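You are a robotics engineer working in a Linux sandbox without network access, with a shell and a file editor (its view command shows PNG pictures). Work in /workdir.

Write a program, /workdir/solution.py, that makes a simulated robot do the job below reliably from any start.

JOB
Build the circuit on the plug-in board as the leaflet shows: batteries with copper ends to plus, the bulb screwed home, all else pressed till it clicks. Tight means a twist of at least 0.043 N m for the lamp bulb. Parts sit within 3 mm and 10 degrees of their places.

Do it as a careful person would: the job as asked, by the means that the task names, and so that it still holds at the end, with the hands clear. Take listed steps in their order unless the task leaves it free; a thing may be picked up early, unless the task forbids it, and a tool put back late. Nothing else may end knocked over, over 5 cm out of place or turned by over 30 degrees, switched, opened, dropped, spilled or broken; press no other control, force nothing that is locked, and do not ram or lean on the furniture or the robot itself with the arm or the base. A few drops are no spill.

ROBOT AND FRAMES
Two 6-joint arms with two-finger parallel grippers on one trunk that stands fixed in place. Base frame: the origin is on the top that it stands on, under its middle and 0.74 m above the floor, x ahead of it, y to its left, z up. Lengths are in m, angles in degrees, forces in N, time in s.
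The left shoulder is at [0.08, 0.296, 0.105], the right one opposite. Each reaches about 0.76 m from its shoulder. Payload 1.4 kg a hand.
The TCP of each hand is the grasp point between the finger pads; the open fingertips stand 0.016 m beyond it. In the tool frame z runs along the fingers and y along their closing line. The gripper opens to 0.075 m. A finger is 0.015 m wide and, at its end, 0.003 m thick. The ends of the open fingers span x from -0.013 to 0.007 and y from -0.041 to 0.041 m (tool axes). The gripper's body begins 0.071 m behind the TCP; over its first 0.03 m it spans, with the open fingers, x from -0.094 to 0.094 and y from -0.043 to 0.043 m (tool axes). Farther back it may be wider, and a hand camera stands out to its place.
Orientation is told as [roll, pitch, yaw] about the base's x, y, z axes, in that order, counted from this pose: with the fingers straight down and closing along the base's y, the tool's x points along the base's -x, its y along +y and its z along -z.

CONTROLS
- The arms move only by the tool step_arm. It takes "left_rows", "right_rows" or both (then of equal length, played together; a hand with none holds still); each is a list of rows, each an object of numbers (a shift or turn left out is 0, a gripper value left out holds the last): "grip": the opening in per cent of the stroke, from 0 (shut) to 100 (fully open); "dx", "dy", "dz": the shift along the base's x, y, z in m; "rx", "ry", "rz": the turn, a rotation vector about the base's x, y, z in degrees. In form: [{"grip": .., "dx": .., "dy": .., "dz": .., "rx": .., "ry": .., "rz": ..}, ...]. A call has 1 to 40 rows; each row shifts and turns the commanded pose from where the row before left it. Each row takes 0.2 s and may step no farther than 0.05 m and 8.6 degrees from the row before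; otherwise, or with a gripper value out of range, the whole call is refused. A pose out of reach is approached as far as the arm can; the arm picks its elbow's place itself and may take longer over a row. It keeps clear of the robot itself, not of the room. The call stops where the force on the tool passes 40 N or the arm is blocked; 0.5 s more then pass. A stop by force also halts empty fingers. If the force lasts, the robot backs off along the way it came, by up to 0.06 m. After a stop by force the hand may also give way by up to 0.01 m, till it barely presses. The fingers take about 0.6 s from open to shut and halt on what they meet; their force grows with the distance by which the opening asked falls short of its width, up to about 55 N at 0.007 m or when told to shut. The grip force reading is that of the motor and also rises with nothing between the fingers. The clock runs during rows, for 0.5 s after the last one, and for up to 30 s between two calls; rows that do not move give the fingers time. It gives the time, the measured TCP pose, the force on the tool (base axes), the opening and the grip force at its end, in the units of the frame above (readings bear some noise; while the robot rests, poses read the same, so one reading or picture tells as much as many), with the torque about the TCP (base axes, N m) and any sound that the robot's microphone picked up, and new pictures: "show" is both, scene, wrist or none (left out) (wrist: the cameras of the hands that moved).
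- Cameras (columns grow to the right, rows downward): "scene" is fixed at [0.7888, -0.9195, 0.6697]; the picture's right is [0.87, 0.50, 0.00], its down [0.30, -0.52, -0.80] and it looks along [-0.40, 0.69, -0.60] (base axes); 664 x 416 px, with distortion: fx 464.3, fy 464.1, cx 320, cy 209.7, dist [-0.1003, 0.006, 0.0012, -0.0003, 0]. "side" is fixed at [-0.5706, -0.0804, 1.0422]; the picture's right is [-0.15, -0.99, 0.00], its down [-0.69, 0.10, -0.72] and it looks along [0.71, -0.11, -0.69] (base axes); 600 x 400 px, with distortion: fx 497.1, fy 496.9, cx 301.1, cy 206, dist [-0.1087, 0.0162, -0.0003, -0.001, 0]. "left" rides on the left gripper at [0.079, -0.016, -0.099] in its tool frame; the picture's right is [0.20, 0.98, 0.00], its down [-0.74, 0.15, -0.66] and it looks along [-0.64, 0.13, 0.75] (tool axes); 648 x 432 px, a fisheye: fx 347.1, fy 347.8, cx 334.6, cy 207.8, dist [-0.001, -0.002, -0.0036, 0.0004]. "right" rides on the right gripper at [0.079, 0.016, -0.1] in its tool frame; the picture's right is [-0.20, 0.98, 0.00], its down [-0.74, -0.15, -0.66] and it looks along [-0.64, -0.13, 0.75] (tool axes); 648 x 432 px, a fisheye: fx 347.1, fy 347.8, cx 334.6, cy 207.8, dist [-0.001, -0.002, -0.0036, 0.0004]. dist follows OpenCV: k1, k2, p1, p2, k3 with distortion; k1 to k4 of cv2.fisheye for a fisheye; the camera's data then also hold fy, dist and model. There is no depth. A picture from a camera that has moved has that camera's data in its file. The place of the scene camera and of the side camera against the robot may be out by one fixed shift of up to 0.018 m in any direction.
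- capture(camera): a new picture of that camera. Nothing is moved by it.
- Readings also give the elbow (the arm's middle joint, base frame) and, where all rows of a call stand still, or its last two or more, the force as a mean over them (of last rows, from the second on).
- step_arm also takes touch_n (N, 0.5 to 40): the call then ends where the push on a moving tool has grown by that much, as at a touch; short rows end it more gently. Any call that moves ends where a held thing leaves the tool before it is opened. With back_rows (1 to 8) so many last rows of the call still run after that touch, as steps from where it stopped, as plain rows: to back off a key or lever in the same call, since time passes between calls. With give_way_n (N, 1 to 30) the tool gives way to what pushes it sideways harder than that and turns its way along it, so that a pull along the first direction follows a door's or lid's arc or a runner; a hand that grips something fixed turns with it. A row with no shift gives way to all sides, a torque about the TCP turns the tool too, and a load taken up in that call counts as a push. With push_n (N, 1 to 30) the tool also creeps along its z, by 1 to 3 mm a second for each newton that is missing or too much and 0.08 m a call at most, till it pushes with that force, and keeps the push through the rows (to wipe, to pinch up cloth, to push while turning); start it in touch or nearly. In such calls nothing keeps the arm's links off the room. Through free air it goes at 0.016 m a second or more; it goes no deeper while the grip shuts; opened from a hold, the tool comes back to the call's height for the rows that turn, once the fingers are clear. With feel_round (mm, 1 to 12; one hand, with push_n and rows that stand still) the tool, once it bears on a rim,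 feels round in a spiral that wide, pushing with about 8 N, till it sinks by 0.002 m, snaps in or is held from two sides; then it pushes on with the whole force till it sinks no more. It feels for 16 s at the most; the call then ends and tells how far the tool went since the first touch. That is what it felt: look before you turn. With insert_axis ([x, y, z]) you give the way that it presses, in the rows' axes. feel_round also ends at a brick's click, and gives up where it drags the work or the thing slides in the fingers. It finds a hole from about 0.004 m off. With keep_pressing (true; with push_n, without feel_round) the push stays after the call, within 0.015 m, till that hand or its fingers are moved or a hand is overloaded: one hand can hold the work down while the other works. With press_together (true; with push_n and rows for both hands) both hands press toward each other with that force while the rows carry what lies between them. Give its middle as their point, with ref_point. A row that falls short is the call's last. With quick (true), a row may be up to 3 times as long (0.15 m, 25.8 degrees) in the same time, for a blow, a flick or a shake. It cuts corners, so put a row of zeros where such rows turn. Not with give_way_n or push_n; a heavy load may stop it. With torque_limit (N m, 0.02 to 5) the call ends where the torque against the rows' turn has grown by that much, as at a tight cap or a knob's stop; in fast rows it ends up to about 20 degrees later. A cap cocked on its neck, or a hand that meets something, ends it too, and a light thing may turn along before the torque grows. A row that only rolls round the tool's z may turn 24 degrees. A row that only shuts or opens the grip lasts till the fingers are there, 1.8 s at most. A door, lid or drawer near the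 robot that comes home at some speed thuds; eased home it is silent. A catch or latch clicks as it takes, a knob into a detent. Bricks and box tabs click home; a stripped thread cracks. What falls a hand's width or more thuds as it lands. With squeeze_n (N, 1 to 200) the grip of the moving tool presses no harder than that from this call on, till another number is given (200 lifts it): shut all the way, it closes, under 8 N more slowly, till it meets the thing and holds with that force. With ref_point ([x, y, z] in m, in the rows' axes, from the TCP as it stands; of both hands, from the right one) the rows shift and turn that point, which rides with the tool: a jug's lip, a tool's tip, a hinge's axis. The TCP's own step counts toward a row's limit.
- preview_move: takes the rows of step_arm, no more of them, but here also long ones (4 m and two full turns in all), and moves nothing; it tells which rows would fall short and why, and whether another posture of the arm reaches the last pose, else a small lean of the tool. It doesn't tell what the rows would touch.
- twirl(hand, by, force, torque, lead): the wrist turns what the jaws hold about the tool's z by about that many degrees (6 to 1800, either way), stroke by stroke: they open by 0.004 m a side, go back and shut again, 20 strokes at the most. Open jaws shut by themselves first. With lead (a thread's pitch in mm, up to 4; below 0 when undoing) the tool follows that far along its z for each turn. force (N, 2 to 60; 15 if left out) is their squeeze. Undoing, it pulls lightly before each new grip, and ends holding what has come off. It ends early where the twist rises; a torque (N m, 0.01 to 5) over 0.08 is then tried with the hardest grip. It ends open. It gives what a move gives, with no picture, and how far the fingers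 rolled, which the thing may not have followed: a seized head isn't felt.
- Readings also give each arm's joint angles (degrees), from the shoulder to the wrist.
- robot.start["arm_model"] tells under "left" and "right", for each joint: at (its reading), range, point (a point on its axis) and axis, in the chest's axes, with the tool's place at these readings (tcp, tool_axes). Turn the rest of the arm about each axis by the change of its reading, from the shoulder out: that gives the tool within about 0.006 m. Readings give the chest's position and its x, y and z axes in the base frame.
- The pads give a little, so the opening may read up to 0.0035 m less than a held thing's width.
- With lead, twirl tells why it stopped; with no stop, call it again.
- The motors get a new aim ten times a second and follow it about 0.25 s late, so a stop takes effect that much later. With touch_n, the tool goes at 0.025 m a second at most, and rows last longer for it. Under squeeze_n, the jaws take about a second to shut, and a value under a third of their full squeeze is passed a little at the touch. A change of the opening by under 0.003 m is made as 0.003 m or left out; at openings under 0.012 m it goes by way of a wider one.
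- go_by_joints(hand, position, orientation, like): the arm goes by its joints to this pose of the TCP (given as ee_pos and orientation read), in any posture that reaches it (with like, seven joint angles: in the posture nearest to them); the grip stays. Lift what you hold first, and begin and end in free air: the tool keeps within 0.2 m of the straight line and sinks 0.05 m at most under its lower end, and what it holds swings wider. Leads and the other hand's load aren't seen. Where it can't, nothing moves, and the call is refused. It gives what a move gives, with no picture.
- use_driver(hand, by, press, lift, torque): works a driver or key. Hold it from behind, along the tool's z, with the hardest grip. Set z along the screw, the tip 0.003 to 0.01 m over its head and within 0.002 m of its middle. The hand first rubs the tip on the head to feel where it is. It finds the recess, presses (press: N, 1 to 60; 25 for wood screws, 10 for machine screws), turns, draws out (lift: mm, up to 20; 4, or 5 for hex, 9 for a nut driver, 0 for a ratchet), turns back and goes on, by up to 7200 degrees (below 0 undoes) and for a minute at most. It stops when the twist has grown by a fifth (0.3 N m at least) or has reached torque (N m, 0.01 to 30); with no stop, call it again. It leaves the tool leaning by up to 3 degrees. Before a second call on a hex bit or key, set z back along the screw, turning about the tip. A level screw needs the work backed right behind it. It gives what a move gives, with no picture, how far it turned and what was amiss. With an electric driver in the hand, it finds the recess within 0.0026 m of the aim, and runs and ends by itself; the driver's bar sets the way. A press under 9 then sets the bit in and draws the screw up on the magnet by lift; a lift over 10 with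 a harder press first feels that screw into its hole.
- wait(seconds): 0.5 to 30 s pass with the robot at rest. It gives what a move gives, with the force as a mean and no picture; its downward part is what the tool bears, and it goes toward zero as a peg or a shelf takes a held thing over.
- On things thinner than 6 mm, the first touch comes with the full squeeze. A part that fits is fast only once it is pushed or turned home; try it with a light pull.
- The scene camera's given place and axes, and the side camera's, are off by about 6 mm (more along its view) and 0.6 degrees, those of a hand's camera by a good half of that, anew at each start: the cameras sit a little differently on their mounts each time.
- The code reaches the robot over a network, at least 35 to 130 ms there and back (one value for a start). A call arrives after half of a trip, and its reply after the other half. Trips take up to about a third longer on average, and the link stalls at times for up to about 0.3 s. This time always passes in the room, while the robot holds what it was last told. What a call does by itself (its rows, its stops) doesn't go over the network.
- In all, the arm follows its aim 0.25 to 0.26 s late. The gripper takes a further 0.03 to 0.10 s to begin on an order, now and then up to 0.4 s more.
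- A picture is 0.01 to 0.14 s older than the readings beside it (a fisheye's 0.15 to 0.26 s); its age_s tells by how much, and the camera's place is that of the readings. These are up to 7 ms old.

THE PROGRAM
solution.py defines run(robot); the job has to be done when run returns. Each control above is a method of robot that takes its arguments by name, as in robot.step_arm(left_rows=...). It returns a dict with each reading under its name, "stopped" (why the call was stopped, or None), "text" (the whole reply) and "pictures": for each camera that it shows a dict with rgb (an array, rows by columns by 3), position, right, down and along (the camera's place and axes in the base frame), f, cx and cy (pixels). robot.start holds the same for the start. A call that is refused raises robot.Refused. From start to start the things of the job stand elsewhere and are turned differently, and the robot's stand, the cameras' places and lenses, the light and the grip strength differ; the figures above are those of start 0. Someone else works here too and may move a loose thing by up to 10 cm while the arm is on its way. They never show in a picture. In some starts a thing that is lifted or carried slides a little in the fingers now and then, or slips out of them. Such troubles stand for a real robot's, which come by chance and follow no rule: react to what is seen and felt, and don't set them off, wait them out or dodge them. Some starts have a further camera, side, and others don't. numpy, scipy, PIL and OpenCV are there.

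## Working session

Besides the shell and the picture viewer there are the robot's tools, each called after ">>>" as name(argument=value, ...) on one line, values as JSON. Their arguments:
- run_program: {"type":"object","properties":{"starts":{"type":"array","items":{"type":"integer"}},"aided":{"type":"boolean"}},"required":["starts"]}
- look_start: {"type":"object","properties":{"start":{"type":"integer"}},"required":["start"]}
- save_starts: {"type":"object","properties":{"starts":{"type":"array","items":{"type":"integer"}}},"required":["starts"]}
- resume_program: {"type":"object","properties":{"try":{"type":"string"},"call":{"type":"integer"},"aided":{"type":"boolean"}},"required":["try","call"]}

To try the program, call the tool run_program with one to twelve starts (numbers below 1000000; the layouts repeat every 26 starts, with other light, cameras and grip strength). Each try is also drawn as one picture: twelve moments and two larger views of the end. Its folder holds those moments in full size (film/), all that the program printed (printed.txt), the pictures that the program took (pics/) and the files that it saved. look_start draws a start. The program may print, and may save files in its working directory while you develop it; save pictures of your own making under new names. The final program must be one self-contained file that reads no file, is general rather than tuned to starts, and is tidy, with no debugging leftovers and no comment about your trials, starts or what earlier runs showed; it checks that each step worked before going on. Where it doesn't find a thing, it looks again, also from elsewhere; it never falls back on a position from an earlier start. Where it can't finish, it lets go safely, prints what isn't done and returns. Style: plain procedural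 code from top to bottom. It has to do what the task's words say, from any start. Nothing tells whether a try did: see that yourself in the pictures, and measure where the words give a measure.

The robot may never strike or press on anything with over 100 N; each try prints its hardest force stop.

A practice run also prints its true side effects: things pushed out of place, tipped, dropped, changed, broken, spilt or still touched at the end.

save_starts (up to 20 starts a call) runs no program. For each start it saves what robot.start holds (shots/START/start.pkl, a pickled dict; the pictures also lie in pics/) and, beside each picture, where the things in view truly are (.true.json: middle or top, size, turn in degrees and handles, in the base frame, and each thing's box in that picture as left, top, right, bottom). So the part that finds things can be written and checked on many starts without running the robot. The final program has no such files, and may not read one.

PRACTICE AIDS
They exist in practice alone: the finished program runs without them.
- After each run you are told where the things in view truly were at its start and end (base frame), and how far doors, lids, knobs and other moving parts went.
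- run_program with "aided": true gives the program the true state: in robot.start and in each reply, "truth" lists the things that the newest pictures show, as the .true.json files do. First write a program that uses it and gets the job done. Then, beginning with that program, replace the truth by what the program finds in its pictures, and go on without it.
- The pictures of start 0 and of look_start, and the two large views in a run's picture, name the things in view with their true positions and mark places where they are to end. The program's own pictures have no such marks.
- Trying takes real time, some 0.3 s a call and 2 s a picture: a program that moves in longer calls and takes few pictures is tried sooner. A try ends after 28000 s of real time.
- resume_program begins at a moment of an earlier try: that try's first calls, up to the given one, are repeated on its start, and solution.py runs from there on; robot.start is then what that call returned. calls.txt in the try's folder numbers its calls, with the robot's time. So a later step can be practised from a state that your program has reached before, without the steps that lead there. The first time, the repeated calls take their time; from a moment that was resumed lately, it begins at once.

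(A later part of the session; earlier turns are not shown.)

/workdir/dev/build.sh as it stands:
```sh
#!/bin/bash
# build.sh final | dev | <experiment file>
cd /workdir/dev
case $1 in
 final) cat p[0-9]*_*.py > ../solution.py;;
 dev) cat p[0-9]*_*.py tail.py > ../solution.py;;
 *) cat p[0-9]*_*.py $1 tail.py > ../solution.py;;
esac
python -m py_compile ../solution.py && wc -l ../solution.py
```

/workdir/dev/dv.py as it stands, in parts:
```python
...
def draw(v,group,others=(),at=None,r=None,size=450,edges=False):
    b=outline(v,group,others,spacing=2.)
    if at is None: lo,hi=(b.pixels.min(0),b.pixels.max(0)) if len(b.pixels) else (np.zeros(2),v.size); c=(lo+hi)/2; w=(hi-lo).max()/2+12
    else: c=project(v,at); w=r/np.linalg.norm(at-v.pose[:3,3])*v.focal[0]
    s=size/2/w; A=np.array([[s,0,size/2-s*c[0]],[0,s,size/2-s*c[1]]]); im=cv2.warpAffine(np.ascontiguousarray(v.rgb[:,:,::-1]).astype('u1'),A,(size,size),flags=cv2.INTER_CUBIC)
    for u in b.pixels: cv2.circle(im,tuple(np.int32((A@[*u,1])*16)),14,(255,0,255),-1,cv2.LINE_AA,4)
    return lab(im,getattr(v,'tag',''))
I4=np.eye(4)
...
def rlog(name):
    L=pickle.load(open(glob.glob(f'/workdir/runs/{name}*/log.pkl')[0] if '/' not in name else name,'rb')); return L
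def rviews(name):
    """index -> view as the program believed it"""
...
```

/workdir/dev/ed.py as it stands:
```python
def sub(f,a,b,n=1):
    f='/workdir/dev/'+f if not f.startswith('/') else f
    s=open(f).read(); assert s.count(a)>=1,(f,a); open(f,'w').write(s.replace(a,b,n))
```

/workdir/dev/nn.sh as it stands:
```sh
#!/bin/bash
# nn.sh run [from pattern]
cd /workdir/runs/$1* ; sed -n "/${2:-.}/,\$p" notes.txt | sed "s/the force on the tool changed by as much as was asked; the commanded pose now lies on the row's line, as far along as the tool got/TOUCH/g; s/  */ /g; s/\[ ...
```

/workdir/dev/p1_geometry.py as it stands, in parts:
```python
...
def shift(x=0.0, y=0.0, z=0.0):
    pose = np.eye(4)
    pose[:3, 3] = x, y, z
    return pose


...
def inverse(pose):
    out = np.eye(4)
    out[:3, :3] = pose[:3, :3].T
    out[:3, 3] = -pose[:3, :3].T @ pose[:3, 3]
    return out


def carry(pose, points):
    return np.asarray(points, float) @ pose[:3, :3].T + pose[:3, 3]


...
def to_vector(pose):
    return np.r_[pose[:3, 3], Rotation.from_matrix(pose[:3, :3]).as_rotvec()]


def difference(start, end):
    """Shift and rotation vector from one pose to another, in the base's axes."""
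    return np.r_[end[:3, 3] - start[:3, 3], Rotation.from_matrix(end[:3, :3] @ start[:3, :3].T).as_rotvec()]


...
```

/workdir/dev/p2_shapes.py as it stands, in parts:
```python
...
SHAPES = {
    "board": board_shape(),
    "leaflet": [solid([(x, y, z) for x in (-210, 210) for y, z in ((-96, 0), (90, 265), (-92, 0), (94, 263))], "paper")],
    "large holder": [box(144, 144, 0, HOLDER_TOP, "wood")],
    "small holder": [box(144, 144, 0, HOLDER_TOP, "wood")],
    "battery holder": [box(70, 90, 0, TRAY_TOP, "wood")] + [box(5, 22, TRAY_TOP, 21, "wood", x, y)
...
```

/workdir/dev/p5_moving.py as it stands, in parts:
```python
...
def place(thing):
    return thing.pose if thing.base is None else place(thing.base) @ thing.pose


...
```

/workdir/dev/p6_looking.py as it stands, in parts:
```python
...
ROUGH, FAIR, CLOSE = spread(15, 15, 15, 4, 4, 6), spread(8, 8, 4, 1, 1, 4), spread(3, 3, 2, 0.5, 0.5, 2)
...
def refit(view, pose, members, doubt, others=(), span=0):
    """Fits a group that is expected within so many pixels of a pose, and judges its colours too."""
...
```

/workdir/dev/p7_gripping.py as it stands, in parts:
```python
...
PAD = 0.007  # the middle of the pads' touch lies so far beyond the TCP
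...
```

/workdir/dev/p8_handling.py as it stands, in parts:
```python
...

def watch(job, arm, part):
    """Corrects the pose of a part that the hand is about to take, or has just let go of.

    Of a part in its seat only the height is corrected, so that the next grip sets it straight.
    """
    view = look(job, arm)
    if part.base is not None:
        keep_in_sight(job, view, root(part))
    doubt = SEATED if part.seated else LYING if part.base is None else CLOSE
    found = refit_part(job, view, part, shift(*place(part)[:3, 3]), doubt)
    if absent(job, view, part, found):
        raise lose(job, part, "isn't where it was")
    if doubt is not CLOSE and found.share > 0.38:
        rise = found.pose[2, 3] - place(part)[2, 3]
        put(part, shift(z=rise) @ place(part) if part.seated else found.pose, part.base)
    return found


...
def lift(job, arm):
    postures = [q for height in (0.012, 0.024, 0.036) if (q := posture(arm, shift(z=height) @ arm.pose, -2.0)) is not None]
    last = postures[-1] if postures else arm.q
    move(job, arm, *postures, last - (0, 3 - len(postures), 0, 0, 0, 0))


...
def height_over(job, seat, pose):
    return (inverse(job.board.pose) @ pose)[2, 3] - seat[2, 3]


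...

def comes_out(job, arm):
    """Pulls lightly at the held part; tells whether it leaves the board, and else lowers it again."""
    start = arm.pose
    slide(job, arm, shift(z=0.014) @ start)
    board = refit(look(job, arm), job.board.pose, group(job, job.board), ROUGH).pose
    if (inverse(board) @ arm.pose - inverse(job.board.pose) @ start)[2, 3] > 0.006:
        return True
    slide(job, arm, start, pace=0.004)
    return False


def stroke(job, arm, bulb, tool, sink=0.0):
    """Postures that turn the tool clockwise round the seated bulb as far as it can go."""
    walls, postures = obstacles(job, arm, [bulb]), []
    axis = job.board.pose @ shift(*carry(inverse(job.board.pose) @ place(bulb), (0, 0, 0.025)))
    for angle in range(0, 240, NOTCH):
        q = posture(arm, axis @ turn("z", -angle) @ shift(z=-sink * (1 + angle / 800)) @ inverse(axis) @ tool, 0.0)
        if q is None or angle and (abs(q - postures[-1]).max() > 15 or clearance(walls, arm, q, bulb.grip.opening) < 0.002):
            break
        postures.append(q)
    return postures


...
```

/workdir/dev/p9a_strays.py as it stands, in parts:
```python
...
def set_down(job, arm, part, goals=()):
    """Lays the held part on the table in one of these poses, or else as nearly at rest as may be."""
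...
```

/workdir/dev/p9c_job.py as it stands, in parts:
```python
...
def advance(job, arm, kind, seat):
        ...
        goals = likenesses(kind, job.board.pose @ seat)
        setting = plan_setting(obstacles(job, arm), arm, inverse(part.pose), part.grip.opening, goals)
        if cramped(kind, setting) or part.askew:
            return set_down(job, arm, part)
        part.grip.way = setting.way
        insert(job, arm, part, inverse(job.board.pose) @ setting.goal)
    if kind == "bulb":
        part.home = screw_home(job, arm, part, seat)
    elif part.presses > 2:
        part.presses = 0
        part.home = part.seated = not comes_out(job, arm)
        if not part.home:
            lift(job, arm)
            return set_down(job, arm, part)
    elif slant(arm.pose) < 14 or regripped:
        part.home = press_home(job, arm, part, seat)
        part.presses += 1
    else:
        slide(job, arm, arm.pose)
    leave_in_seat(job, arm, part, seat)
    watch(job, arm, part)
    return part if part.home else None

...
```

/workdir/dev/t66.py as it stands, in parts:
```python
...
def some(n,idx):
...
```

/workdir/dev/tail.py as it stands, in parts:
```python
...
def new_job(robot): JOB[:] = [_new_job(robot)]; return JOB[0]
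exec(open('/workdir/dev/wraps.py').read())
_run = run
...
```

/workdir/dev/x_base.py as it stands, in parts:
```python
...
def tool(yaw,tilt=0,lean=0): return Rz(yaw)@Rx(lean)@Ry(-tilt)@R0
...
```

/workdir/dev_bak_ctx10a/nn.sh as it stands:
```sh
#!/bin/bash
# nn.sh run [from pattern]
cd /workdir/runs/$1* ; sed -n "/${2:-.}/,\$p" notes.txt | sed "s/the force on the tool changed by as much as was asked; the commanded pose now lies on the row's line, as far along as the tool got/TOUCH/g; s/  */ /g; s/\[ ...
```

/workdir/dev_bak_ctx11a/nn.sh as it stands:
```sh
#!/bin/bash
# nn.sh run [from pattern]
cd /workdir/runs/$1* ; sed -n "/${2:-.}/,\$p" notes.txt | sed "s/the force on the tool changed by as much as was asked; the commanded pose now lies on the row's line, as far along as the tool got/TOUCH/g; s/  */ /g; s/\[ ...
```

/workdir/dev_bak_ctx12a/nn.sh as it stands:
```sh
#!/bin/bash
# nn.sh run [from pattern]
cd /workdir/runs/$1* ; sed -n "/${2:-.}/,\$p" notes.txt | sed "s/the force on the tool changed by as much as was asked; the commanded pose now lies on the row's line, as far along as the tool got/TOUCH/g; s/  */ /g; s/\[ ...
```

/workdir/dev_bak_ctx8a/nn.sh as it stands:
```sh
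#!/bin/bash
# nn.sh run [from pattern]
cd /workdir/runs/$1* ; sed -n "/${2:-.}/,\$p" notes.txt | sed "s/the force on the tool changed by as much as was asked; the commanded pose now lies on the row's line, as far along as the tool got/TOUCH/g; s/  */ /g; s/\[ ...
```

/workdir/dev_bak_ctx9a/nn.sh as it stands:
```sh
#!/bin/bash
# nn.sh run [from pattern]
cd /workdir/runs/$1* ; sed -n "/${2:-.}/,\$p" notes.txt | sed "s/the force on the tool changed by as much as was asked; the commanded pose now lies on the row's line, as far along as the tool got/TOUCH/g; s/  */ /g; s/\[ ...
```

>>> resume_program(try="038_start459", call=228)

```text
start 459: the program ran to its end; ended at 323 s after 27 calls; force stops 0; side effects: none; picture: runs/040_start459/film.png
truly, at the start (base frame, m): circuit board middle [0.371, -0.209, 0.02], turned -29.0 degrees; battery middle [0.724, -0.412, 0.023], turned -23.0 degrees; battery middle [0.741, -0.372, 0.023], turned -23.0 degrees; switch block middle [0.507, -0.477, 0.035], turned -38.0 degrees; link block middle [0.224, -0.05, 0.03], turned -41.0 degrees; lamp block middle [0.443, -0.428, 0.036], turned -38.0 degrees; motor block middle [0.2, 0.03, 0.048], turned -41.0 degrees; link block middle [0.493, -0.364, 0.03], turned -38.0 degrees; link block middle [0.556, -0.413, 0.03], turned -38.0 degrees; buzzer block middle [0.283, 0.018, 0.035], turned -41.0 degrees; lamp bulb middle [0.118, 0.123, 0.03], turned -65.0 degrees; toy propeller middle [0.169, 0.141, 0.023], turned -65.0 degrees; large block holder middle [0.5, -0.421, 0.013], turned -38.0 degrees; bulb holder middle [0.15, 0.138, 0.011], turned -65.0 degrees; small block holder middle [0.227, 0.007, 0.013], turned -41.0 degrees; leaflet middle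 [0.57, -0.044, 0.133], turned -44.0 degrees
truly, at the end (base frame, m): circuit board middle [0.372, -0.209, 0.02], turned -29.0 degrees; battery middle [0.339, -0.112, 0.04], turned -28.0 degrees; battery middle [0.393, -0.142, 0.033], turned -28.0 degrees; switch block middle [0.507, -0.477, 0.035], turned -38.0 degrees; link block middle [0.224, -0.05, 0.03], turned -41.0 degrees; lamp block middle [0.443, -0.428, 0.036], turned -38.0 degrees; motor block middle [0.2, 0.03, 0.048], turned -41.0 degrees; link block middle [0.493, -0.364, 0.03], turned -38.0 degrees; link block middle [0.556, -0.413, 0.03], turned -38.0 degrees; buzzer block middle [0.283, 0.018, 0.035], turned -41.0 degrees; lamp bulb middle [0.118, 0.123, 0.03], turned -65.0 degrees; toy propeller middle [0.169, 0.141, 0.023], turned -65.0 degrees; leaflet middle [0.57, -0.044, 0.133], turned -44.0 degrees; small block holder middle [0.227, 0.007, 0.013], turned -41.0 degrees; large block holder middle [0.5, -0.421, 0.013], turned -38.0 degrees; bulb holder middle [0.15, 0.138, 0.011], turned -65.0 degrees
calls 28 pics 9 real 41 cpu 3
```

```bash
cd /workdir/dev && ./nn.sh 040 . 140 | grep -v -E "refit_part|patches" | tail -50
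```

```text
0 t298 checkpoint step1
3 t300 follow board [0.53 0.55 -0.14 0.08 -0.08 0.07] 0.7 1329 0.8 z -0.03
5 t302 follow board [-0.33 0.19 -0.25 -0.1 -0.02 0.01] 0.68 1366 0.79 z -0.29
7 t304 take battery gap 13.3 miss [-1.67 0. 1.1 0. 0.07 0. ]
10 t307 comes_out False [-0.17 1.07 5.86 -0.17 0.09 0. ] F [3.9 3. -0.3]
13 t310 follow board [-0.11 -0.41 0.28 0.13 0.1 -0.12] 0.73 1409 0.77 z -0.01
13 t310 advance True
13 t310 install battery DONE
13 t310 checkpoint step2
16 t312 follow board [0.8 -0.11 0.15 -0.31 -0.33 0.15] 0.71 1428 0.77 z 0.14
18 t314 follow board [0.15 -0.25 -0.53 0.2 0.22 -0.2 ] 0.74 1510 0.76 z -0.39
20 t317 take battery gap 13.3 miss [-1.6 0. 1.63 0. 0.05 0. ]
23 t320 comes_out False [-0.8 -0.2 0.96 -0. 0.22 0.11] F [1.6 0.9 -4.1]
26 t323 follow board [-0.32 0.03 0.25 -0.04 -0.01 -0.02] 0.74 1398 0.75 z -0.14
26 t323 advance True
26 t323 install battery DONE
```

```bash
cd /workdir/dev && cat > t83.py <<'E'
from dv import *
V=rviews('040_start459'); L=rlog('040_start459')
for i in (7,8,10,20,21,23): r=L[i-1][3]; print(i,L[i-1][1][:30],np.round(np.array(r['right_ee_pos'])*1e3,1),r['right_force'],len(L[i-1][2]['right_rows']))
for i in (9,22):
    v=V[i]; B=[T for k,T,b in v.before if k=='board'][0]
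    for d in (ROUGH,FAIR,CLOSE):
        f=refit(v,B,[(I4,SHAPES['board'])],d); print(i,np.round(to_vector(inverse(B)@f.pose)*U,1),round(f.share,2),np.round((inverse(f.pose)@v.tool)[2,3]*1e3,1))
E
python t83.py
```

```text
7 play<take<w<fetch<advance<w<in [ 340.8 -116.6   46.5] [0.6, 1.0, 1.5] 2
8 play<move<w<slide<comes_out<w< [ 339.6 -117.4   49.8] [-2.4, -0.6, -5.7] 3
10 play<move<w<slide<comes_out<w< [ 340.6 -115.6   52.4] [3.9, 3.0, -0.3] 2
20 play<take<w<fetch<advance<w<in [ 395.6 -146.6   43.3] [-2.2, -0.3, -0.7] 2
21 play<move<w<slide<comes_out<w< [ 394.5 -146.8   44.4] [-2.2, 0.1, -5.4] 3
23 play<move<w<slide<comes_out<w< [ 394.8 -146.8   44.3] [1.6, 0.9, -4.1] 2
9 [-0.6 -1.5  2.4  0.6  0.3 -0.2] 0.76 43.3
9 [-0.6 -1.6  2.3  0.6  0.3 -0.2] 0.77 43.3
9 [-0.6 -1.6  2.3  0.6  0.3 -0.2] 0.77 43.4
22 [-1.1 -1.1  1.3 -0.1  0.2 -0. ] 0.68 40.4
22 [-1.1 -1.1  1.3 -0.1  0.2 -0. ] 0.68 40.4
22 [-1.1 -1.1  1.3 -0.1  0.2 -0. ] 0.68 40.4
```

```bash
cd /workdir/dev && python - <<'E'
from ed import sub
s=open('p8_handling.py').read(); a=s.index('def comes_out'); b=s.index('def stroke'); open('p8_handling.py','w').write(s[:a]+s[b:])
sub('p9c_job.py','''    elif part.presses > 2:
        part.presses = 0
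        part.home = part.seated = not comes_out(job, arm)
        if not part.home:
            lift(job, arm)
            return set_down(job, arm, part)
''','')
sub('p9c_job.py','''    watch(job, arm, part)
''','''    watch(job, arm, part)
    part.home |= part.presses > 4 and height_over(job, seat, place(part)) < 0.0012
''')
s=open('wraps.py').read(); open('wraps.py','w').write('\n'.join(l for l in s.split('\n') if 'comes_out' not in l))
E
sed -n '/^def press_home/,/^def stroke/p' p8_handling.py; ./build.sh dev; (python t19.py 0 > /tmp/a0.txt & python t19.py 1 > /tmp/a1.txt; wait); sort -n /tmp/a0.txt /tmp/a1.txt | grep NONE | cut -c1-200
```

```text
def press_home(job, arm, part, seat):
    """Presses the held part down ever harder till it clicks; tells whether it did."""
    home = posture(arm, shift(z=-height_over(job, seat, place(part))) @ arm.pose, -2.0)
    for force in (14, 22, 29, 35):
        if "snap" in job.sounds or home is None:
            break
        if not move(job, arm, home + straining(arm, home, force), pace=0.02, touching=True):
            break
    slide(job, arm, shift(z=0.001) @ true_tool(arm.hand, arm.q if home is None else home, arm.errors), pace=0.03)
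    put(part, shift(z=max(0.0, -height_over(job, seat, place(part)))) @ place(part), arm)
    return "snap" in job.sounds


def stroke(job, arm, bulb, tool, sink=0.0):
1979 ../solution.py
 2 bat 57/55 b 1 c191 bat NONE  swi 15/15  lam  5/ 5  lin  0/ 0  lin 15/15  mot  5/ 5  buz  0/ 0  lin 30/30  bul  0/ 0  pro  0/ 0  7s
 5 bat 54/40 b 1 c170 bat NONE  swi 20/20  lam 10/10  lin  0/ 0  lin 10/10  mot 10/10  buz  0/ 0  lin 25/25  bul  0/ 0  pro  0/ 0  7s
24 bat 69/45 b 1 c210 bat NONE  swi 20/20  lam  5/ 5  lin  0/ 0  lin 15/15  mot  0/ 0  buz  0/ 0  lin 30/30  bul  0/ 0  pro  0/ 0  5s
```

>>> run_program(starts=[485,474,477,486,488,484,468,475])

```text
start 485: the program ran to its end; ended at 883 s after 608 calls; force stops 0; side effects: none; picture: runs/041_start485/film.png
truly, at the start (base frame, m): circuit board middle [0.371, -0.209, 0.02], turned -29.0 degrees; battery middle [0.724, -0.412, 0.023], turned -23.0 degrees; battery middle [0.741, -0.372, 0.023], turned -23.0 degrees; switch block middle [0.507, -0.477, 0.035], turned -38.0 degrees; link block middle [0.224, -0.05, 0.03], turned -41.0 degrees; lamp block middle [0.443, -0.428, 0.036], turned -38.0 degrees; motor block middle [0.2, 0.03, 0.048], turned -41.0 degrees; link block middle [0.493, -0.364, 0.03], turned -38.0 degrees; link block middle [0.556, -0.413, 0.03], turned -38.0 degrees; buzzer block middle [0.283, 0.018, 0.035], turned -41.0 degrees; lamp bulb middle [0.118, 0.123, 0.03], turned -65.0 degrees; toy propeller middle [0.169, 0.141, 0.023], turned -65.0 degrees; large block holder middle [0.5, -0.421, 0.013], turned -38.0 degrees; bulb holder middle [0.15, 0.138, 0.011], turned -65.0 degrees; small block holder middle [0.227, 0.007, 0.013], turned -41.0 degrees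; leaflet middle [0.57, -0.044, 0.133], turned -44.0 degrees
truly, at the end (base frame, m): circuit board middle [0.372, -0.211, 0.02], turned -29.0 degrees; battery middle [0.341, -0.114, 0.033], turned -30.0 degrees; battery middle [0.395, -0.145, 0.034], turned -29.0 degrees; switch block middle [0.466, -0.184, 0.031], turned -29.0 degrees; link block middle [0.342, -0.167, 0.026], turned 151.0 degrees; lamp block middle [0.426, -0.215, 0.032], turned -29.0 degrees; motor block middle [0.319, -0.207, 0.044], turned 151.0 degrees; link block middle [0.403, -0.255, 0.026], turned -29.0 degrees; link block middle [0.297, -0.248, 0.026], turned -30.0 degrees; buzzer block middle [0.38, -0.295, 0.031], turned 151.0 degrees; lamp bulb middle [0.426, -0.215, 0.06], turned -131.0 degrees; toy propeller middle [0.324, -0.208, 0.08], turned -9.0 degrees
the battery has slid in the fingers; trying again
the battery has slid in the fingers; trying again
the battery has slid in the fingers; trying again
the battery holder isn't where it was; trying again
the battery holder isn't where it was; trying again
the battery has slid in the fingers; trying again
The circuit is built.
calls 609 pics 144 real 1477 cpu 126

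start 474: the program ran to its end; ended at 888 s after 563 calls; force stops 0; side effects: none; picture: runs/041_start474/film.png
truly, at the start (base frame, m): circuit board middle [0.39, -0.183, 0.02], turned -56.0 degrees; battery middle [0.714, -0.451, 0.023], turned -33.0 degrees; battery middle [0.738, -0.414, 0.023], turned -33.0 degrees; switch block middle [0.502, -0.472, 0.035], turned -48.0 degrees; link block middle [0.197, -0.079, 0.03], turned -51.0 degrees; lamp block middle [0.449, -0.412, 0.036], turned -48.0 degrees; motor block middle [0.187, 0.003, 0.048], turned -51.0 degrees; link block middle [0.508, -0.359, 0.03], turned -48.0 degrees; link block middle [0.562, -0.418, 0.03], turned -48.0 degrees; buzzer block middle [0.266, -0.022, 0.035], turned -51.0 degrees; lamp bulb middle [0.093, 0.061, 0.03], turned -48.0 degrees; toy propeller middle [0.137, 0.094, 0.023], turned -48.0 degrees; large block holder middle [0.505, -0.415, 0.013], turned -48.0 degrees; leaflet middle [0.602, -0.043, 0.133], turned -40.0 degrees; small block holder middle [0.209, -0.024, 0.013], turned -51.0 degrees; bulb holder middle [0.12, 0.085, 0.011], turned -48.0 degrees
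truly, at the end (base frame, m): circuit board middle [0.39, -0.184, 0.02], turned -57.0 degrees; battery middle [0.407, -0.083, 0.033], turned -57.0 degrees; battery middle [0.441, -0.135, 0.034], turned -57.0 degrees; switch block middle [0.485, -0.203, 0.031], turned -57.0 degrees; link block middle [0.383, -0.131, 0.026], turned 123.0 degrees; lamp block middle [0.436, -0.211, 0.032], turned -57.0 degrees; motor block middle [0.345, -0.156, 0.044], turned 123.0 degrees; link block middle [0.397, -0.236, 0.026], turned -56.0 degrees; link block middle [0.306, -0.181, 0.026], turned -56.0 degrees; buzzer block middle [0.359, -0.262, 0.031], turned 123.0 degrees; lamp bulb middle [0.436, -0.211, 0.06], turned 154.0 degrees; toy propeller middle [0.349, -0.155, 0.08], turned 17.0 degrees
the battery has slid in the fingers; trying again
the board isn't where it was; trying again
the battery has slid in the fingers; trying again
The circuit is built.
calls 564 pics 132 real 1569 cpu 168

start 477: the program ran to its end; ended at 756 s after 486 calls; force stops 0; side effects: none; picture: runs/041_start477/film.png
truly, at the start (base frame, m): circuit board middle [0.4, -0.163, 0.02], turned -40.0 degrees; battery middle [0.714, -0.416, 0.023], turned -39.0 degrees; battery middle [0.742, -0.381, 0.023], turned -39.0 degrees; switch block middle [0.536, -0.466, 0.035], turned -38.0 degrees; link block middle [0.146, -0.157, 0.03], turned -45.0 degrees; lamp block middle [0.474, -0.417, 0.036], turned -38.0 degrees; motor block middle [0.128, -0.076, 0.048], turned -45.0 degrees; link block middle [0.523, -0.354, 0.03], turned -38.0 degrees; link block middle [0.586, -0.404, 0.03], turned -38.0 degrees; buzzer block middle [0.21, -0.093, 0.035], turned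 -45.0 degrees; lamp bulb middle [0.178, 0.086, 0.03], turned -68.0 degrees; toy propeller middle [0.229, 0.103, 0.023], turned -68.0 degrees; large block holder middle [0.53, -0.41, 0.013], turned -38.0 degrees; bulb holder middle [0.211, 0.1, 0.011], turned -68.0 degrees; small block holder middle [0.153, -0.1, 0.013], turned -45.0 degrees; leaflet middle [0.662, -0.079, 0.133], turned -50.0 degrees
truly, at the end (base frame, m): circuit board middle [0.4, -0.163, 0.02], turned -40.0 degrees; battery middle [0.387, -0.062, 0.033], turned -40.0 degrees; battery middle [0.435, -0.102, 0.033], turned -40.0 degrees; switch block middle [0.496, -0.155, 0.031], turned -40.0 degrees; link block middle [0.378, -0.115, 0.026], turned 141.0 degrees; lamp block middle [0.451, -0.177, 0.032], turned -40.0 degrees; motor block middle [0.348, -0.15, 0.044], turned -39.0 degrees; link block middle [0.421, -0.212, 0.026], turned -40.0 degrees; link block middle [0.318, -0.185, 0.026], turned -40.0 degrees; buzzer block middle [0.392, -0.247, 0.031], turned 140.0 degrees; lamp bulb middle [0.451, -0.177, 0.06], turned 170.0 degrees; toy propeller middle [0.349, -0.146, 0.08], turned 74.0 degrees
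The circuit is built.
calls 487 pics 109 real 1261 cpu 119

start 486: the program ran to its end; ended at 696 s after 463 calls; force stops 0; side effects: none; picture: runs/041_start486/film.png
truly, at the start (base frame, m): circuit board middle [0.413, -0.161, 0.02], turned -41.0 degrees; battery middle [0.747, -0.365, 0.023], turned -80.0 degrees; battery middle [0.791, -0.357, 0.023], turned -80.0 degrees; switch block middle [0.511, -0.45, 0.035], turned -37.0 degrees; link block middle [0.235, -0.078, 0.03], turned -48.0 degrees; lamp block middle [0.447, -0.402, 0.036], turned -37.0 degrees; motor block middle [0.221, 0.004, 0.048], turned -48.0 degrees; link block middle [0.495, -0.338, 0.03], turned -37.0 degrees; link block middle [0.559, -0.386, 0.03], turned -37.0 degrees; buzzer block middle [0.302, -0.018, 0.035], turned -48.0 degrees; lamp bulb middle [0.113, 0.04, 0.03], turned -35.0 degrees; toy propeller middle [0.148, 0.082, 0.023], turned -35.0 degrees; large block holder middle [0.503, -0.394, 0.013], turned -37.0 degrees; bulb holder middle [0.134, 0.07, 0.011], turned -35.0 degrees; leaflet middle [0.536, 0.069, 0.133], turned -42.0 degrees; small block holder middle [0.245, -0.022, 0.013], turned -48.0 degrees
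truly, at the end (base frame, m): circuit board middle [0.414, -0.162, 0.02], turned -41.0 degrees; battery middle [0.45, -0.101, 0.033], turned -40.0 degrees; battery middle [0.403, -0.061, 0.033], turned -41.0 degrees; switch block middle [0.511, -0.154, 0.031], turned -41.0 degrees; link block middle [0.393, -0.113, 0.026], turned 139.0 degrees; lamp block middle [0.465, -0.176, 0.032], turned -41.0 degrees; motor block middle [0.363, -0.148, 0.044], turned 139.0 degrees; link block middle [0.435, -0.211, 0.026], turned -41.0 degrees; link block middle [0.332, -0.182, 0.026], turned -41.0 degrees; buzzer block middle [0.405, -0.245, 0.031], turned 139.0 degrees; lamp bulb middle [0.465, -0.176, 0.06], turned -121.0 degrees; toy propeller middle [0.363, -0.152, 0.08], turned -91.0 degrees
the battery has been missed; trying again
The circuit is built.
calls 464 pics 109 real 1161 cpu 87

start 488: the program ran to its end; ended at 728 s after 533 calls; force stops 0; side effects: none; picture: runs/041_start488/film.png
truly, at the start (base frame, m): circuit board middle [0.354, -0.228, 0.02], turned -25.0 degrees; battery middle [0.745, -0.38, 0.023], turned -40.0 degrees; battery middle [0.773, -0.346, 0.023], turned -40.0 degrees; switch block middle [0.512, -0.487, 0.035], turned -40.0 degrees; link block middle [0.175, -0.122, 0.03], turned -40.0 degrees; lamp block middle [0.45, -0.436, 0.036], turned -40.0 degrees; motor block middle [0.151, -0.043, 0.048], turned -40.0 degrees; link block middle [0.501, -0.375, 0.03], turned -40.0 degrees; link block middle [0.563, -0.425, 0.03], turned -40.0 degrees; buzzer block middle [0.233, -0.054, 0.035], turned -40.0 degrees; lamp bulb middle [0.215, 0.087, 0.03], turned -76.0 degrees; toy propeller middle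 [0.268, 0.096, 0.023], turned -76.0 degrees; large block holder middle [0.507, -0.431, 0.013], turned -40.0 degrees; bulb holder middle [0.249, 0.096, 0.011], turned -76.0 degrees; leaflet middle [0.6, -0.066, 0.133], turned -43.0 degrees; small block holder middle [0.178, -0.066, 0.013], turned -40.0 degrees
truly, at the end (base frame, m): circuit board middle [0.355, -0.228, 0.02], turned -25.0 degrees; battery middle [0.373, -0.16, 0.033], turned -25.0 degrees; battery middle [0.316, -0.134, 0.033], turned -25.0 degrees; switch block middle [0.446, -0.194, 0.031], turned -25.0 degrees; link block middle [0.321, -0.187, 0.026], turned 155.0 degrees; lamp block middle [0.408, -0.227, 0.032], turned -25.0 degrees; motor block middle [0.302, -0.229, 0.044], turned -25.0 degrees; link block middle [0.389, -0.269, 0.026], turned -25.0 degrees; link block middle [0.283, -0.27, 0.026], turned -25.0 degrees; buzzer block middle [0.37, -0.311, 0.031], turned 155.0 degrees; lamp bulb middle [0.408, -0.227, 0.06], turned -98.0 degrees; toy propeller middle [0.298, -0.226, 0.08], turned 145.0 degrees
the battery has slid in the fingers; trying again
The circuit is built.
calls 534 pics 117 real 1171 cpu 74

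start 484: the program ran to its end; ended at 638 s after 426 calls; force stops 0; side effects: none; picture: runs/041_start484/film.png
truly, at the start (base frame, m): circuit board middle [0.34, 0.288, 0.02], turned -147.0 degrees; battery middle [0.099, -0.032, 0.023], turned -153.0 degrees; battery middle [0.119, -0.071, 0.023], turned -153.0 degrees; switch block middle [0.111, 0.131, 0.035], turned -145.0 degrees; link block middle [0.496, 0.441, 0.03], turned -148.0 degrees; lamp block middle [0.176, 0.177, 0.036], turned -145.0 degrees; motor block middle [0.579, 0.44, 0.048], turned -148.0 degrees; link block middle [0.222, 0.111, 0.03], turned -145.0 degrees; link block middle [0.157, 0.065, 0.03], turned -145.0 degrees; buzzer block middle [0.543, 0.365, 0.035], turned -148.0 degrees; lamp bulb middle [0.62, 0.608, 0.03], turned -140.0 degrees; toy propeller middle [0.651, 0.563, 0.023], turned -140.0 degrees; small block holder middle [0.549, 0.421, 0.013], turned -148.0 degrees; battery holder middle [0.108, -0.051, 0.011], turned -153.0 degrees; leaflet middle [0.488, 0.01, 0.133], turned -135.0 degrees; large block holder middle [0.166, 0.121, 0.013], turned -145.0 degrees
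truly, at the end (base frame, m): circuit board middle [0.339, 0.287, 0.02], turned -148.0 degrees; battery middle [0.44, 0.269, 0.033], turned -147.0 degrees; battery middle [0.387, 0.235, 0.033], turned -148.0 degrees; switch block middle [0.319, 0.192, 0.031], turned 33.0 degrees; link block middle [0.343, 0.371, 0.026], turned -148.0 degrees; lamp block middle [0.311, 0.241, 0.032], turned -148.0 degrees; motor block middle [0.368, 0.332, 0.044], turned -148.0 degrees; link block middle [0.287, 0.28, 0.026], turned -148.0 degrees; link block middle [0.392, 0.293, 0.026], turned 32.0 degrees; buzzer block middle [0.262, 0.319, 0.031], turned -148.0 degrees; lamp bulb middle [0.311, 0.241, 0.06], turned 175.0 degrees; toy propeller middle [0.364, 0.329, 0.08], turned -138.0 degrees
The circuit is built.
calls 427 pics 104 real 1065 cpu 93

start 468: the program ran to its end; ended at 749 s after 489 calls; force stops 0; side effects: none; picture: runs/041_start468/film.png
truly, at the start (base frame, m): circuit board middle [0.374, -0.196, 0.02], turned -59.0 degrees; battery middle [0.623, -0.493, 0.023], turned -63.0 degrees; battery middle [0.663, -0.473, 0.023], turned -63.0 degrees; switch block middle [0.552, -0.417, 0.035], turned -45.0 degrees; link block middle [0.142, -0.126, 0.03], turned -47.0 degrees; lamp block middle [0.495, -0.36, 0.036], turned -45.0 degrees; motor block middle [0.127, -0.044, 0.048], turned -47.0 degrees; link block middle [0.552, -0.304, 0.03], turned -45.0 degrees; link block middle [0.609, -0.36, 0.03], turned -45.0 degrees; buzzer block middle [0.208, -0.064, 0.035], turned -47.0 degrees; lamp bulb middle [0.212, 0.105, 0.03], turned -38.0 degrees; toy propeller middle [0.249, 0.145, 0.023], turned -38.0 degrees; bulb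 holder middle [0.234, 0.133, 0.011], turned -38.0 degrees; leaflet middle [0.618, -0.042, 0.133], turned -37.0 degrees; small block holder middle [0.151, -0.07, 0.013], turned -47.0 degrees
truly, at the end (base frame, m): circuit board middle [0.374, -0.197, 0.02], turned -59.0 degrees; battery middle [0.426, -0.15, 0.034], turned -59.0 degrees; battery middle [0.394, -0.097, 0.033], turned -59.0 degrees; switch block middle [0.468, -0.219, 0.031], turned -59.0 degrees; link block middle [0.369, -0.144, 0.026], turned 121.0 degrees; lamp block middle [0.418, -0.226, 0.032], turned -59.0 degrees; motor block middle [0.329, -0.167, 0.044], turned -59.0 degrees; link block middle [0.379, -0.25, 0.026], turned -59.0 degrees; link block middle [0.29, -0.191, 0.026], turned -59.0 degrees; buzzer block middle [0.34, -0.273, 0.031], turned 121.0 degrees; lamp bulb middle [0.418, -0.226, 0.06], turned -152.0 degrees; toy propeller middle [0.325, -0.167, 0.08], turned 171.0 degrees
the motor has slid in the fingers; trying again
The circuit is built.
calls 490 pics 121 real 1279 cpu 133

start 475: the program ran to its end; ended at 802 s after 539 calls; force stops 0; side effects: none; picture: runs/041_start475/film.png
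truly, at the start (base frame, m): circuit board middle [0.348, -0.208, 0.02], turned -48.0 degrees; battery middle [0.615, -0.572, 0.023], turned -25.0 degrees; battery middle [0.634, -0.533, 0.023], turned -25.0 degrees; switch block middle [0.484, -0.462, 0.035], turned -39.0 degrees; link block middle [0.172, -0.125, 0.03], turned -47.0 degrees; lamp block middle [0.422, -0.411, 0.036], turned -39.0 degrees; motor block middle [0.157, -0.043, 0.048], turned -47.0 degrees; link block middle [0.472, -0.349, 0.03], turned -39.0 degrees; link block middle [0.534, -0.399, 0.03], turned -39.0 degrees; buzzer block middle [0.238, -0.064, 0.035], turned -47.0 degrees; lamp bulb middle [0.128, 0.109, 0.03], turned -42.0 degrees; toy propeller middle [0.167, 0.147, 0.023], turned -42.0 degrees; bulb holder middle [0.152, 0.136, 0.011], turned -42.0 degrees; large block holder middle [0.478, -0.405, 0.013], turned -39.0 degrees; small block holder middle [0.181, -0.069, 0.013], turned -47.0 degrees; leaflet middle [0.61, -0.129, 0.133], turned -46.0 degrees
truly, at the end (base frame, m): circuit board middle [0.348, -0.208, 0.02], turned -48.0 degrees; battery middle [0.391, -0.152, 0.033], turned -48.0 degrees; battery middle [0.349, -0.106, 0.033], turned -48.0 degrees; switch block middle [0.445, -0.213, 0.031], turned -48.0 degrees; link block middle [0.363, -0.259, 0.026], turned 132.0 degrees; lamp block middle [0.397, -0.228, 0.032], turned -48.0 degrees; motor block middle [0.299, -0.188, 0.044], turned -48.0 degrees; link block middle [0.333, -0.157, 0.026], turned -48.0 degrees; link block middle [0.265, -0.218, 0.026], turned -48.0 degrees; buzzer block middle [0.329, -0.29, 0.031], turned 132.0 degrees; lamp bulb middle [0.397, -0.228, 0.06], turned -109.0 degrees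; toy propeller middle [0.303, -0.187, 0.08], turned 11.0 degrees
the battery needs another grip; trying again
the battery has slid in the fingers; trying again
The circuit is built.
calls 540 pics 123 real 1364 cpu 99
```

```bash
cd /workdir/dev && cp -r /workdir/dev /workdir/dev_bak_ctx12b; ./nn.sh 041_start485 "checkpoint step0" 130 | grep -v -E "follow board|detect|patches" | sed '/checkpoint step2/q' | grep -v -E "refit_part battery \[" | head -90
```

```text
38 t81 checkpoint step0
40 t86 follow battery holder [0.24 -0.56 -0.35 0.08 -0.05 0.19] 0.76 228 0.77 z -0.83
40 t86 learn battery holder [742.93 -397.47 -0.83] -23.0 share 0.76 228 col 0.77 [-0. -0.19 0.66 -2.58 1.41 2.25]
43 t95 follow battery holder [1.72 -2.98 0.28 -0.25 1.74 -0.91] 0.63 346 0.82 z -0.32
45 t98 follow battery holder [-0.63 2.73 0.24 -0.12 -0.16 0.08] 0.64 330 0.78 z -0.07
48 t103 take battery gap 13.0 miss [-2.57 -0. 1.27 -0. -0.72 0. ]
51 t108 learn board [379.62 -211.42 -0.04] -28.96 share 0.91 1216 col 0.87 [0. -0.19 0.66 -2.58 1.41 2.24]
53 t112 refit_part battery F [1.81 -0.21 0.82 -0. -0.03 -0. ] 0.39 51 0.32
53 t112 insert Trouble: the battery has slid in the fingers
53 t112 advance Trouble: the battery has slid in the fingers
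55 t114 refit_part battery F [0.04 0.1 -0.09 0. 0. 0. ] 0.64 59 0.79
57 t116 refit_part battery F [-0.1 -0.1 -0.1 -0. 0. -0. ] 0.62 56 0.73
60 t119 move insert z 48.57 sl 31.63 n 2 F [-0.2 0.7 4.5] T [0.06 0.12 -0.03]
61 t119 refit_part battery F [0.5 0.07 0.21 -0. -0.01 -0. ] 0.44 48 0.14
61 t119 insert Trouble: the battery has slid in the fingers
61 t119 advance Trouble: the battery has slid in the fingers
66 t130 set_down battery [280.16 -409.36 9.29]
66 t130 advance False
72 t136 identify battery True [278.95 -407.05 9.12] tilt 1.45 None
79 t143 take battery gap 12.5 miss [-1.3 0. -0.67 0. -0.12 0. ]
82 t147 refit_part battery F [0.46 0.59 0.59 -0. -0. 0. ] 0.77 71 0.52
84 t149 refit_part battery F [0.52 0.22 0.47 -0. 0. 0.01] 0.4 70 0.54
84 t149 insert Trouble: the battery has slid in the fingers
84 t149 advance Trouble: the battery has slid in the fingers
86 t151 refit_part battery F [0.26 0.03 -0.41 -0. -0.01 0.01] 0.79 68 0.54
88 t152 refit_part battery F [0.06 0.04 -0.22 0. -0. -0. ] 0.74 70 0.55
91 t156 move insert z 54.84 sl 4.65 n 2 F [1.6 1.2 1.5] T [-0.08 0.02 -0.01]
91 t156 insert battery slant 4.65 [-0.08 0.04 4.72 0.08 -0.02 -0.03] F [1.6 1.2 1.5]
92 t156 ! play<move<w<press_home {'heard': 'snap'}
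92 t158 move press_home z 47.18 sl 4.33 n 1 F [-0.5 0.5 11.9] T [-0.04 -0.05 0.01]
93 t159 press_home battery True [-0.2 -0.54 -0. ] turn [0.09 0.18 0.01] F [-0.9 -1.1 -0.8]
96 t162 advance True
96 t162 install battery DONE
96 t162 checkpoint step1
99 t170 follow battery holder [-3.09 4.39 3.98 0.48 -1.48 0.61] 0.61 257 0.71 z 3.96
101 t172 follow battery holder None
101 t172 take Trouble: the battery holder isn't where it was
101 t172 advance Trouble: the battery holder isn't where it was
103 t175 follow battery holder [-0.57 -5.34 -4.48 0.1 -0.23 -0.14] 0.71 188 0.68 z -0.55
103 t175 learn battery holder [740.36 -397.57 -0.55] -23.37 share 0.71 188 col 0.68 [0. -0.19 0.67 -2.58 1.41 2.24]
106 t191 follow large holder [1.87 -1.01 1.16 -0.28 -0.19 -0.32] 0.73 830 0.8 z 0.82
106 t191 refit_part lamp [-1.23 0.9 1.16 -0. -0.11 -0.36] 0.82 174 1.0
108 t192 follow large holder [0.49 -0.54 -0.1 0.14 -0.03 0.02] 0.68 875 0.78 z 0.72
108 t192 refit_part lamp [-1.07 0.87 0.52 0.08 -0.09 0.04] 0.79 187 1.0
110 t195 take lamp gap 21.1 miss [-0.6 0. -0.65 0. -0.03 0. ]
118 t206 follow large holder [-1.99 3.43 1.15 -0.6 0.43 2.84] 0.76 577 0.8 z 1.15
118 t206 learn large holder [487.54 -443.36 1.15] -34.91 share 0.76 577 col 0.8 [0. -0.14 0.66 -2.59 1.41 2.22]
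118 t206 drag large holder wanted [-24.75 -24.75 0. 0. 0. 0. ] off [5.78 5.1 1.31 -0.12 0.87 3.29]
118 t206 advance False
121 t213 follow battery holder [0.43 2.66 0.29 -0.32 -0.46 0.06] 0.69 274 0.62 z -0.26
123 t215 follow battery holder None
123 t215 take Trouble: the battery holder isn't where it was
123 t215 advance Trouble: the battery holder isn't where it was
125 t218 follow battery holder [-0.37 -2.84 -0.17 0.05 -0.34 -0.76] 0.66 183 0.68 z -0.43
125 t218 learn battery holder [740.32 -397.76 -0.43] -24.07 share 0.66 183 col 0.68 [0. -0.15 0.67 -2.59 1.41 2.22]
128 t224 follow battery holder [0.26 2.27 -0.1 -0.1 0.12 0.84] 0.7 265 0.67 z -0.57
130 t226 follow battery holder [1.1 -2.9 0.16 0.12 0.38 -0.53] 0.68 320 0.56 z -0.39
132 t229 take battery gap 13.5 miss [-0.81 -0. 2. 0. -0.16 -0. ]
138 t241 set_down battery [282.46 -427.07 7.09]
138 t241 advance False
144 t247 identify battery True [278.51 -426.28 8.53] tilt 4.21 None
151 t255 take battery gap 13.0 miss [-0.6 0. 0.17 0. 0.15 0. ]
154 t260 refit_part battery F [0.33 0.78 0.4 -0. -0.01 0. ] 0.77 73 0.52
156 t261 refit_part battery F [0.09 0.43 0.19 -0. 0. 0.01] 0.38 69 0.57
156 t261 insert Trouble: the battery has slid in the fingers
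156 t261 advance Trouble: the battery has slid in the fingers
158 t263 refit_part battery F [0.04 -0. -0.28 -0. -0. 0.01] 0.77 69 0.42
160 t265 refit_part battery F [0.03 0.01 -0.21 -0. -0.01 0.01] 0.74 69 0.47
163 t269 move insert z 55.16 sl 6.46 n 2 F [-0.4 0.2 0.1] T [0. -0.02 -0.02]
163 t269 insert battery slant 6.46 [-0.16 -0.48 6.32 0.24 -0.25 0. ] F [-0.4 0.2 0.1]
164 t269 ! play<move<w<press_home {'heard': 'snap'}
164 t270 move press_home z 46.13 sl 6.05 n 1 F [-2.1 0.9 11. ] T [-0.02 -0.24 0.01]
165 t271 press_home battery True [-1.15 -0.29 -0. ] turn [0.05 0.09 0.1 ] F [-0.4 -0.4 -1.6]
168 t274 advance True
168 t274 install battery DONE
168 t274 checkpoint step2
```

```bash
cd /workdir/dev && cat > t84.py <<'E'
from t66 import *
import sys
ims=[]
for spec in sys.argv[1:]:
    n,kind,idx=spec.split(':'); S=some(n,list(map(int,idx.split(','))))
    for i,v in S.items():
        p=[T for k,T,b in v.before if b=='tool'][0]; p2=[T for k,T,b in v.after if b=='tool'][0]
        at=carry(v.tool,(0,0,.007)); ims.append(draw(v,[(p,SHAPES[kind])],at=at,r=.04,size=330))
        print(n,i,'in hand',np.round(to_vector(inverse(v.tool@shift(z=PAD))@p)[:3]*1e3,1),'axis',np.round((inverse(v.tool)@p)[:3,0],2),'change',np.round(difference(inverse(v.tool)@p,inverse(v.tool)@p2)*U,1),'gap %.1f'%(v.gap*1e3))
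while len(ims)%5: ims.append(0*ims[0])
cv2.imwrite('/workdir/v/a.jpg',np.vstack([np.hstack(ims[k:k+5]) for k in range(0,len(ims),5)]))
E
python t84.py 041_start485:battery:53,55,61,82,84,86,154,156,158 038_start451:battery:66
```

```text
041_start485 53 in hand [2.  0.  5.1] axis [-0.7  -0.    0.72] change [  1.4   0.2  -9.    0.  -14.3   0. ] gap 13.0
041_start485 55 in hand [ 3.4  0.2 -4. ] axis [-0.85 -0.    0.52] change [0. 0. 0. 0. 0. 0.] gap 13.0
041_start485 61 in hand [ 3.4  0.2 -4. ] axis [-0.85 -0.    0.52] change [ 7.8 -2.3 10.2 -0.  31.5 -0. ] gap 13.0
041_start485 82 in hand [1.3 0.  4.7] axis [-1. -0.  0.] change [0. 0. 0. 0. 0. 0.] gap 12.5
041_start485 84 in hand [1.3 0.  4.7] axis [-1. -0.  0.] change [-1.9 -0.2  4.8  0.  -4.8 -0. ] gap 12.5
041_start485 86 in hand [-0.6 -0.2  9.5] axis [-1.    0.   -0.08] change [0. 0. 0. 0. 0. 0.] gap 12.5
041_start485 154 in hand [ 0.6 -0.   3.8] axis [-1. -0. -0.] change [0. 0. 0. 0. 0. 0.] gap 13.0
041_start485 156 in hand [0.6 0.  3.8] axis [-1.  0. -0.] change [-1.6 -0.   4.2  0.  -6.6  0.1] gap 13.0
041_start485 158 in hand [-1.1 -0.   8. ] axis [-0.99 -0.   -0.12] change [0. 0. 0. 0. 0. 0.] gap 13.0
038_start451 66 in hand [-0.6  0.   3.7] axis [-1.   -0.   -0.01] change [-1.5 -0.   4.1  0.  -6.5  0. ] gap 13.0
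```

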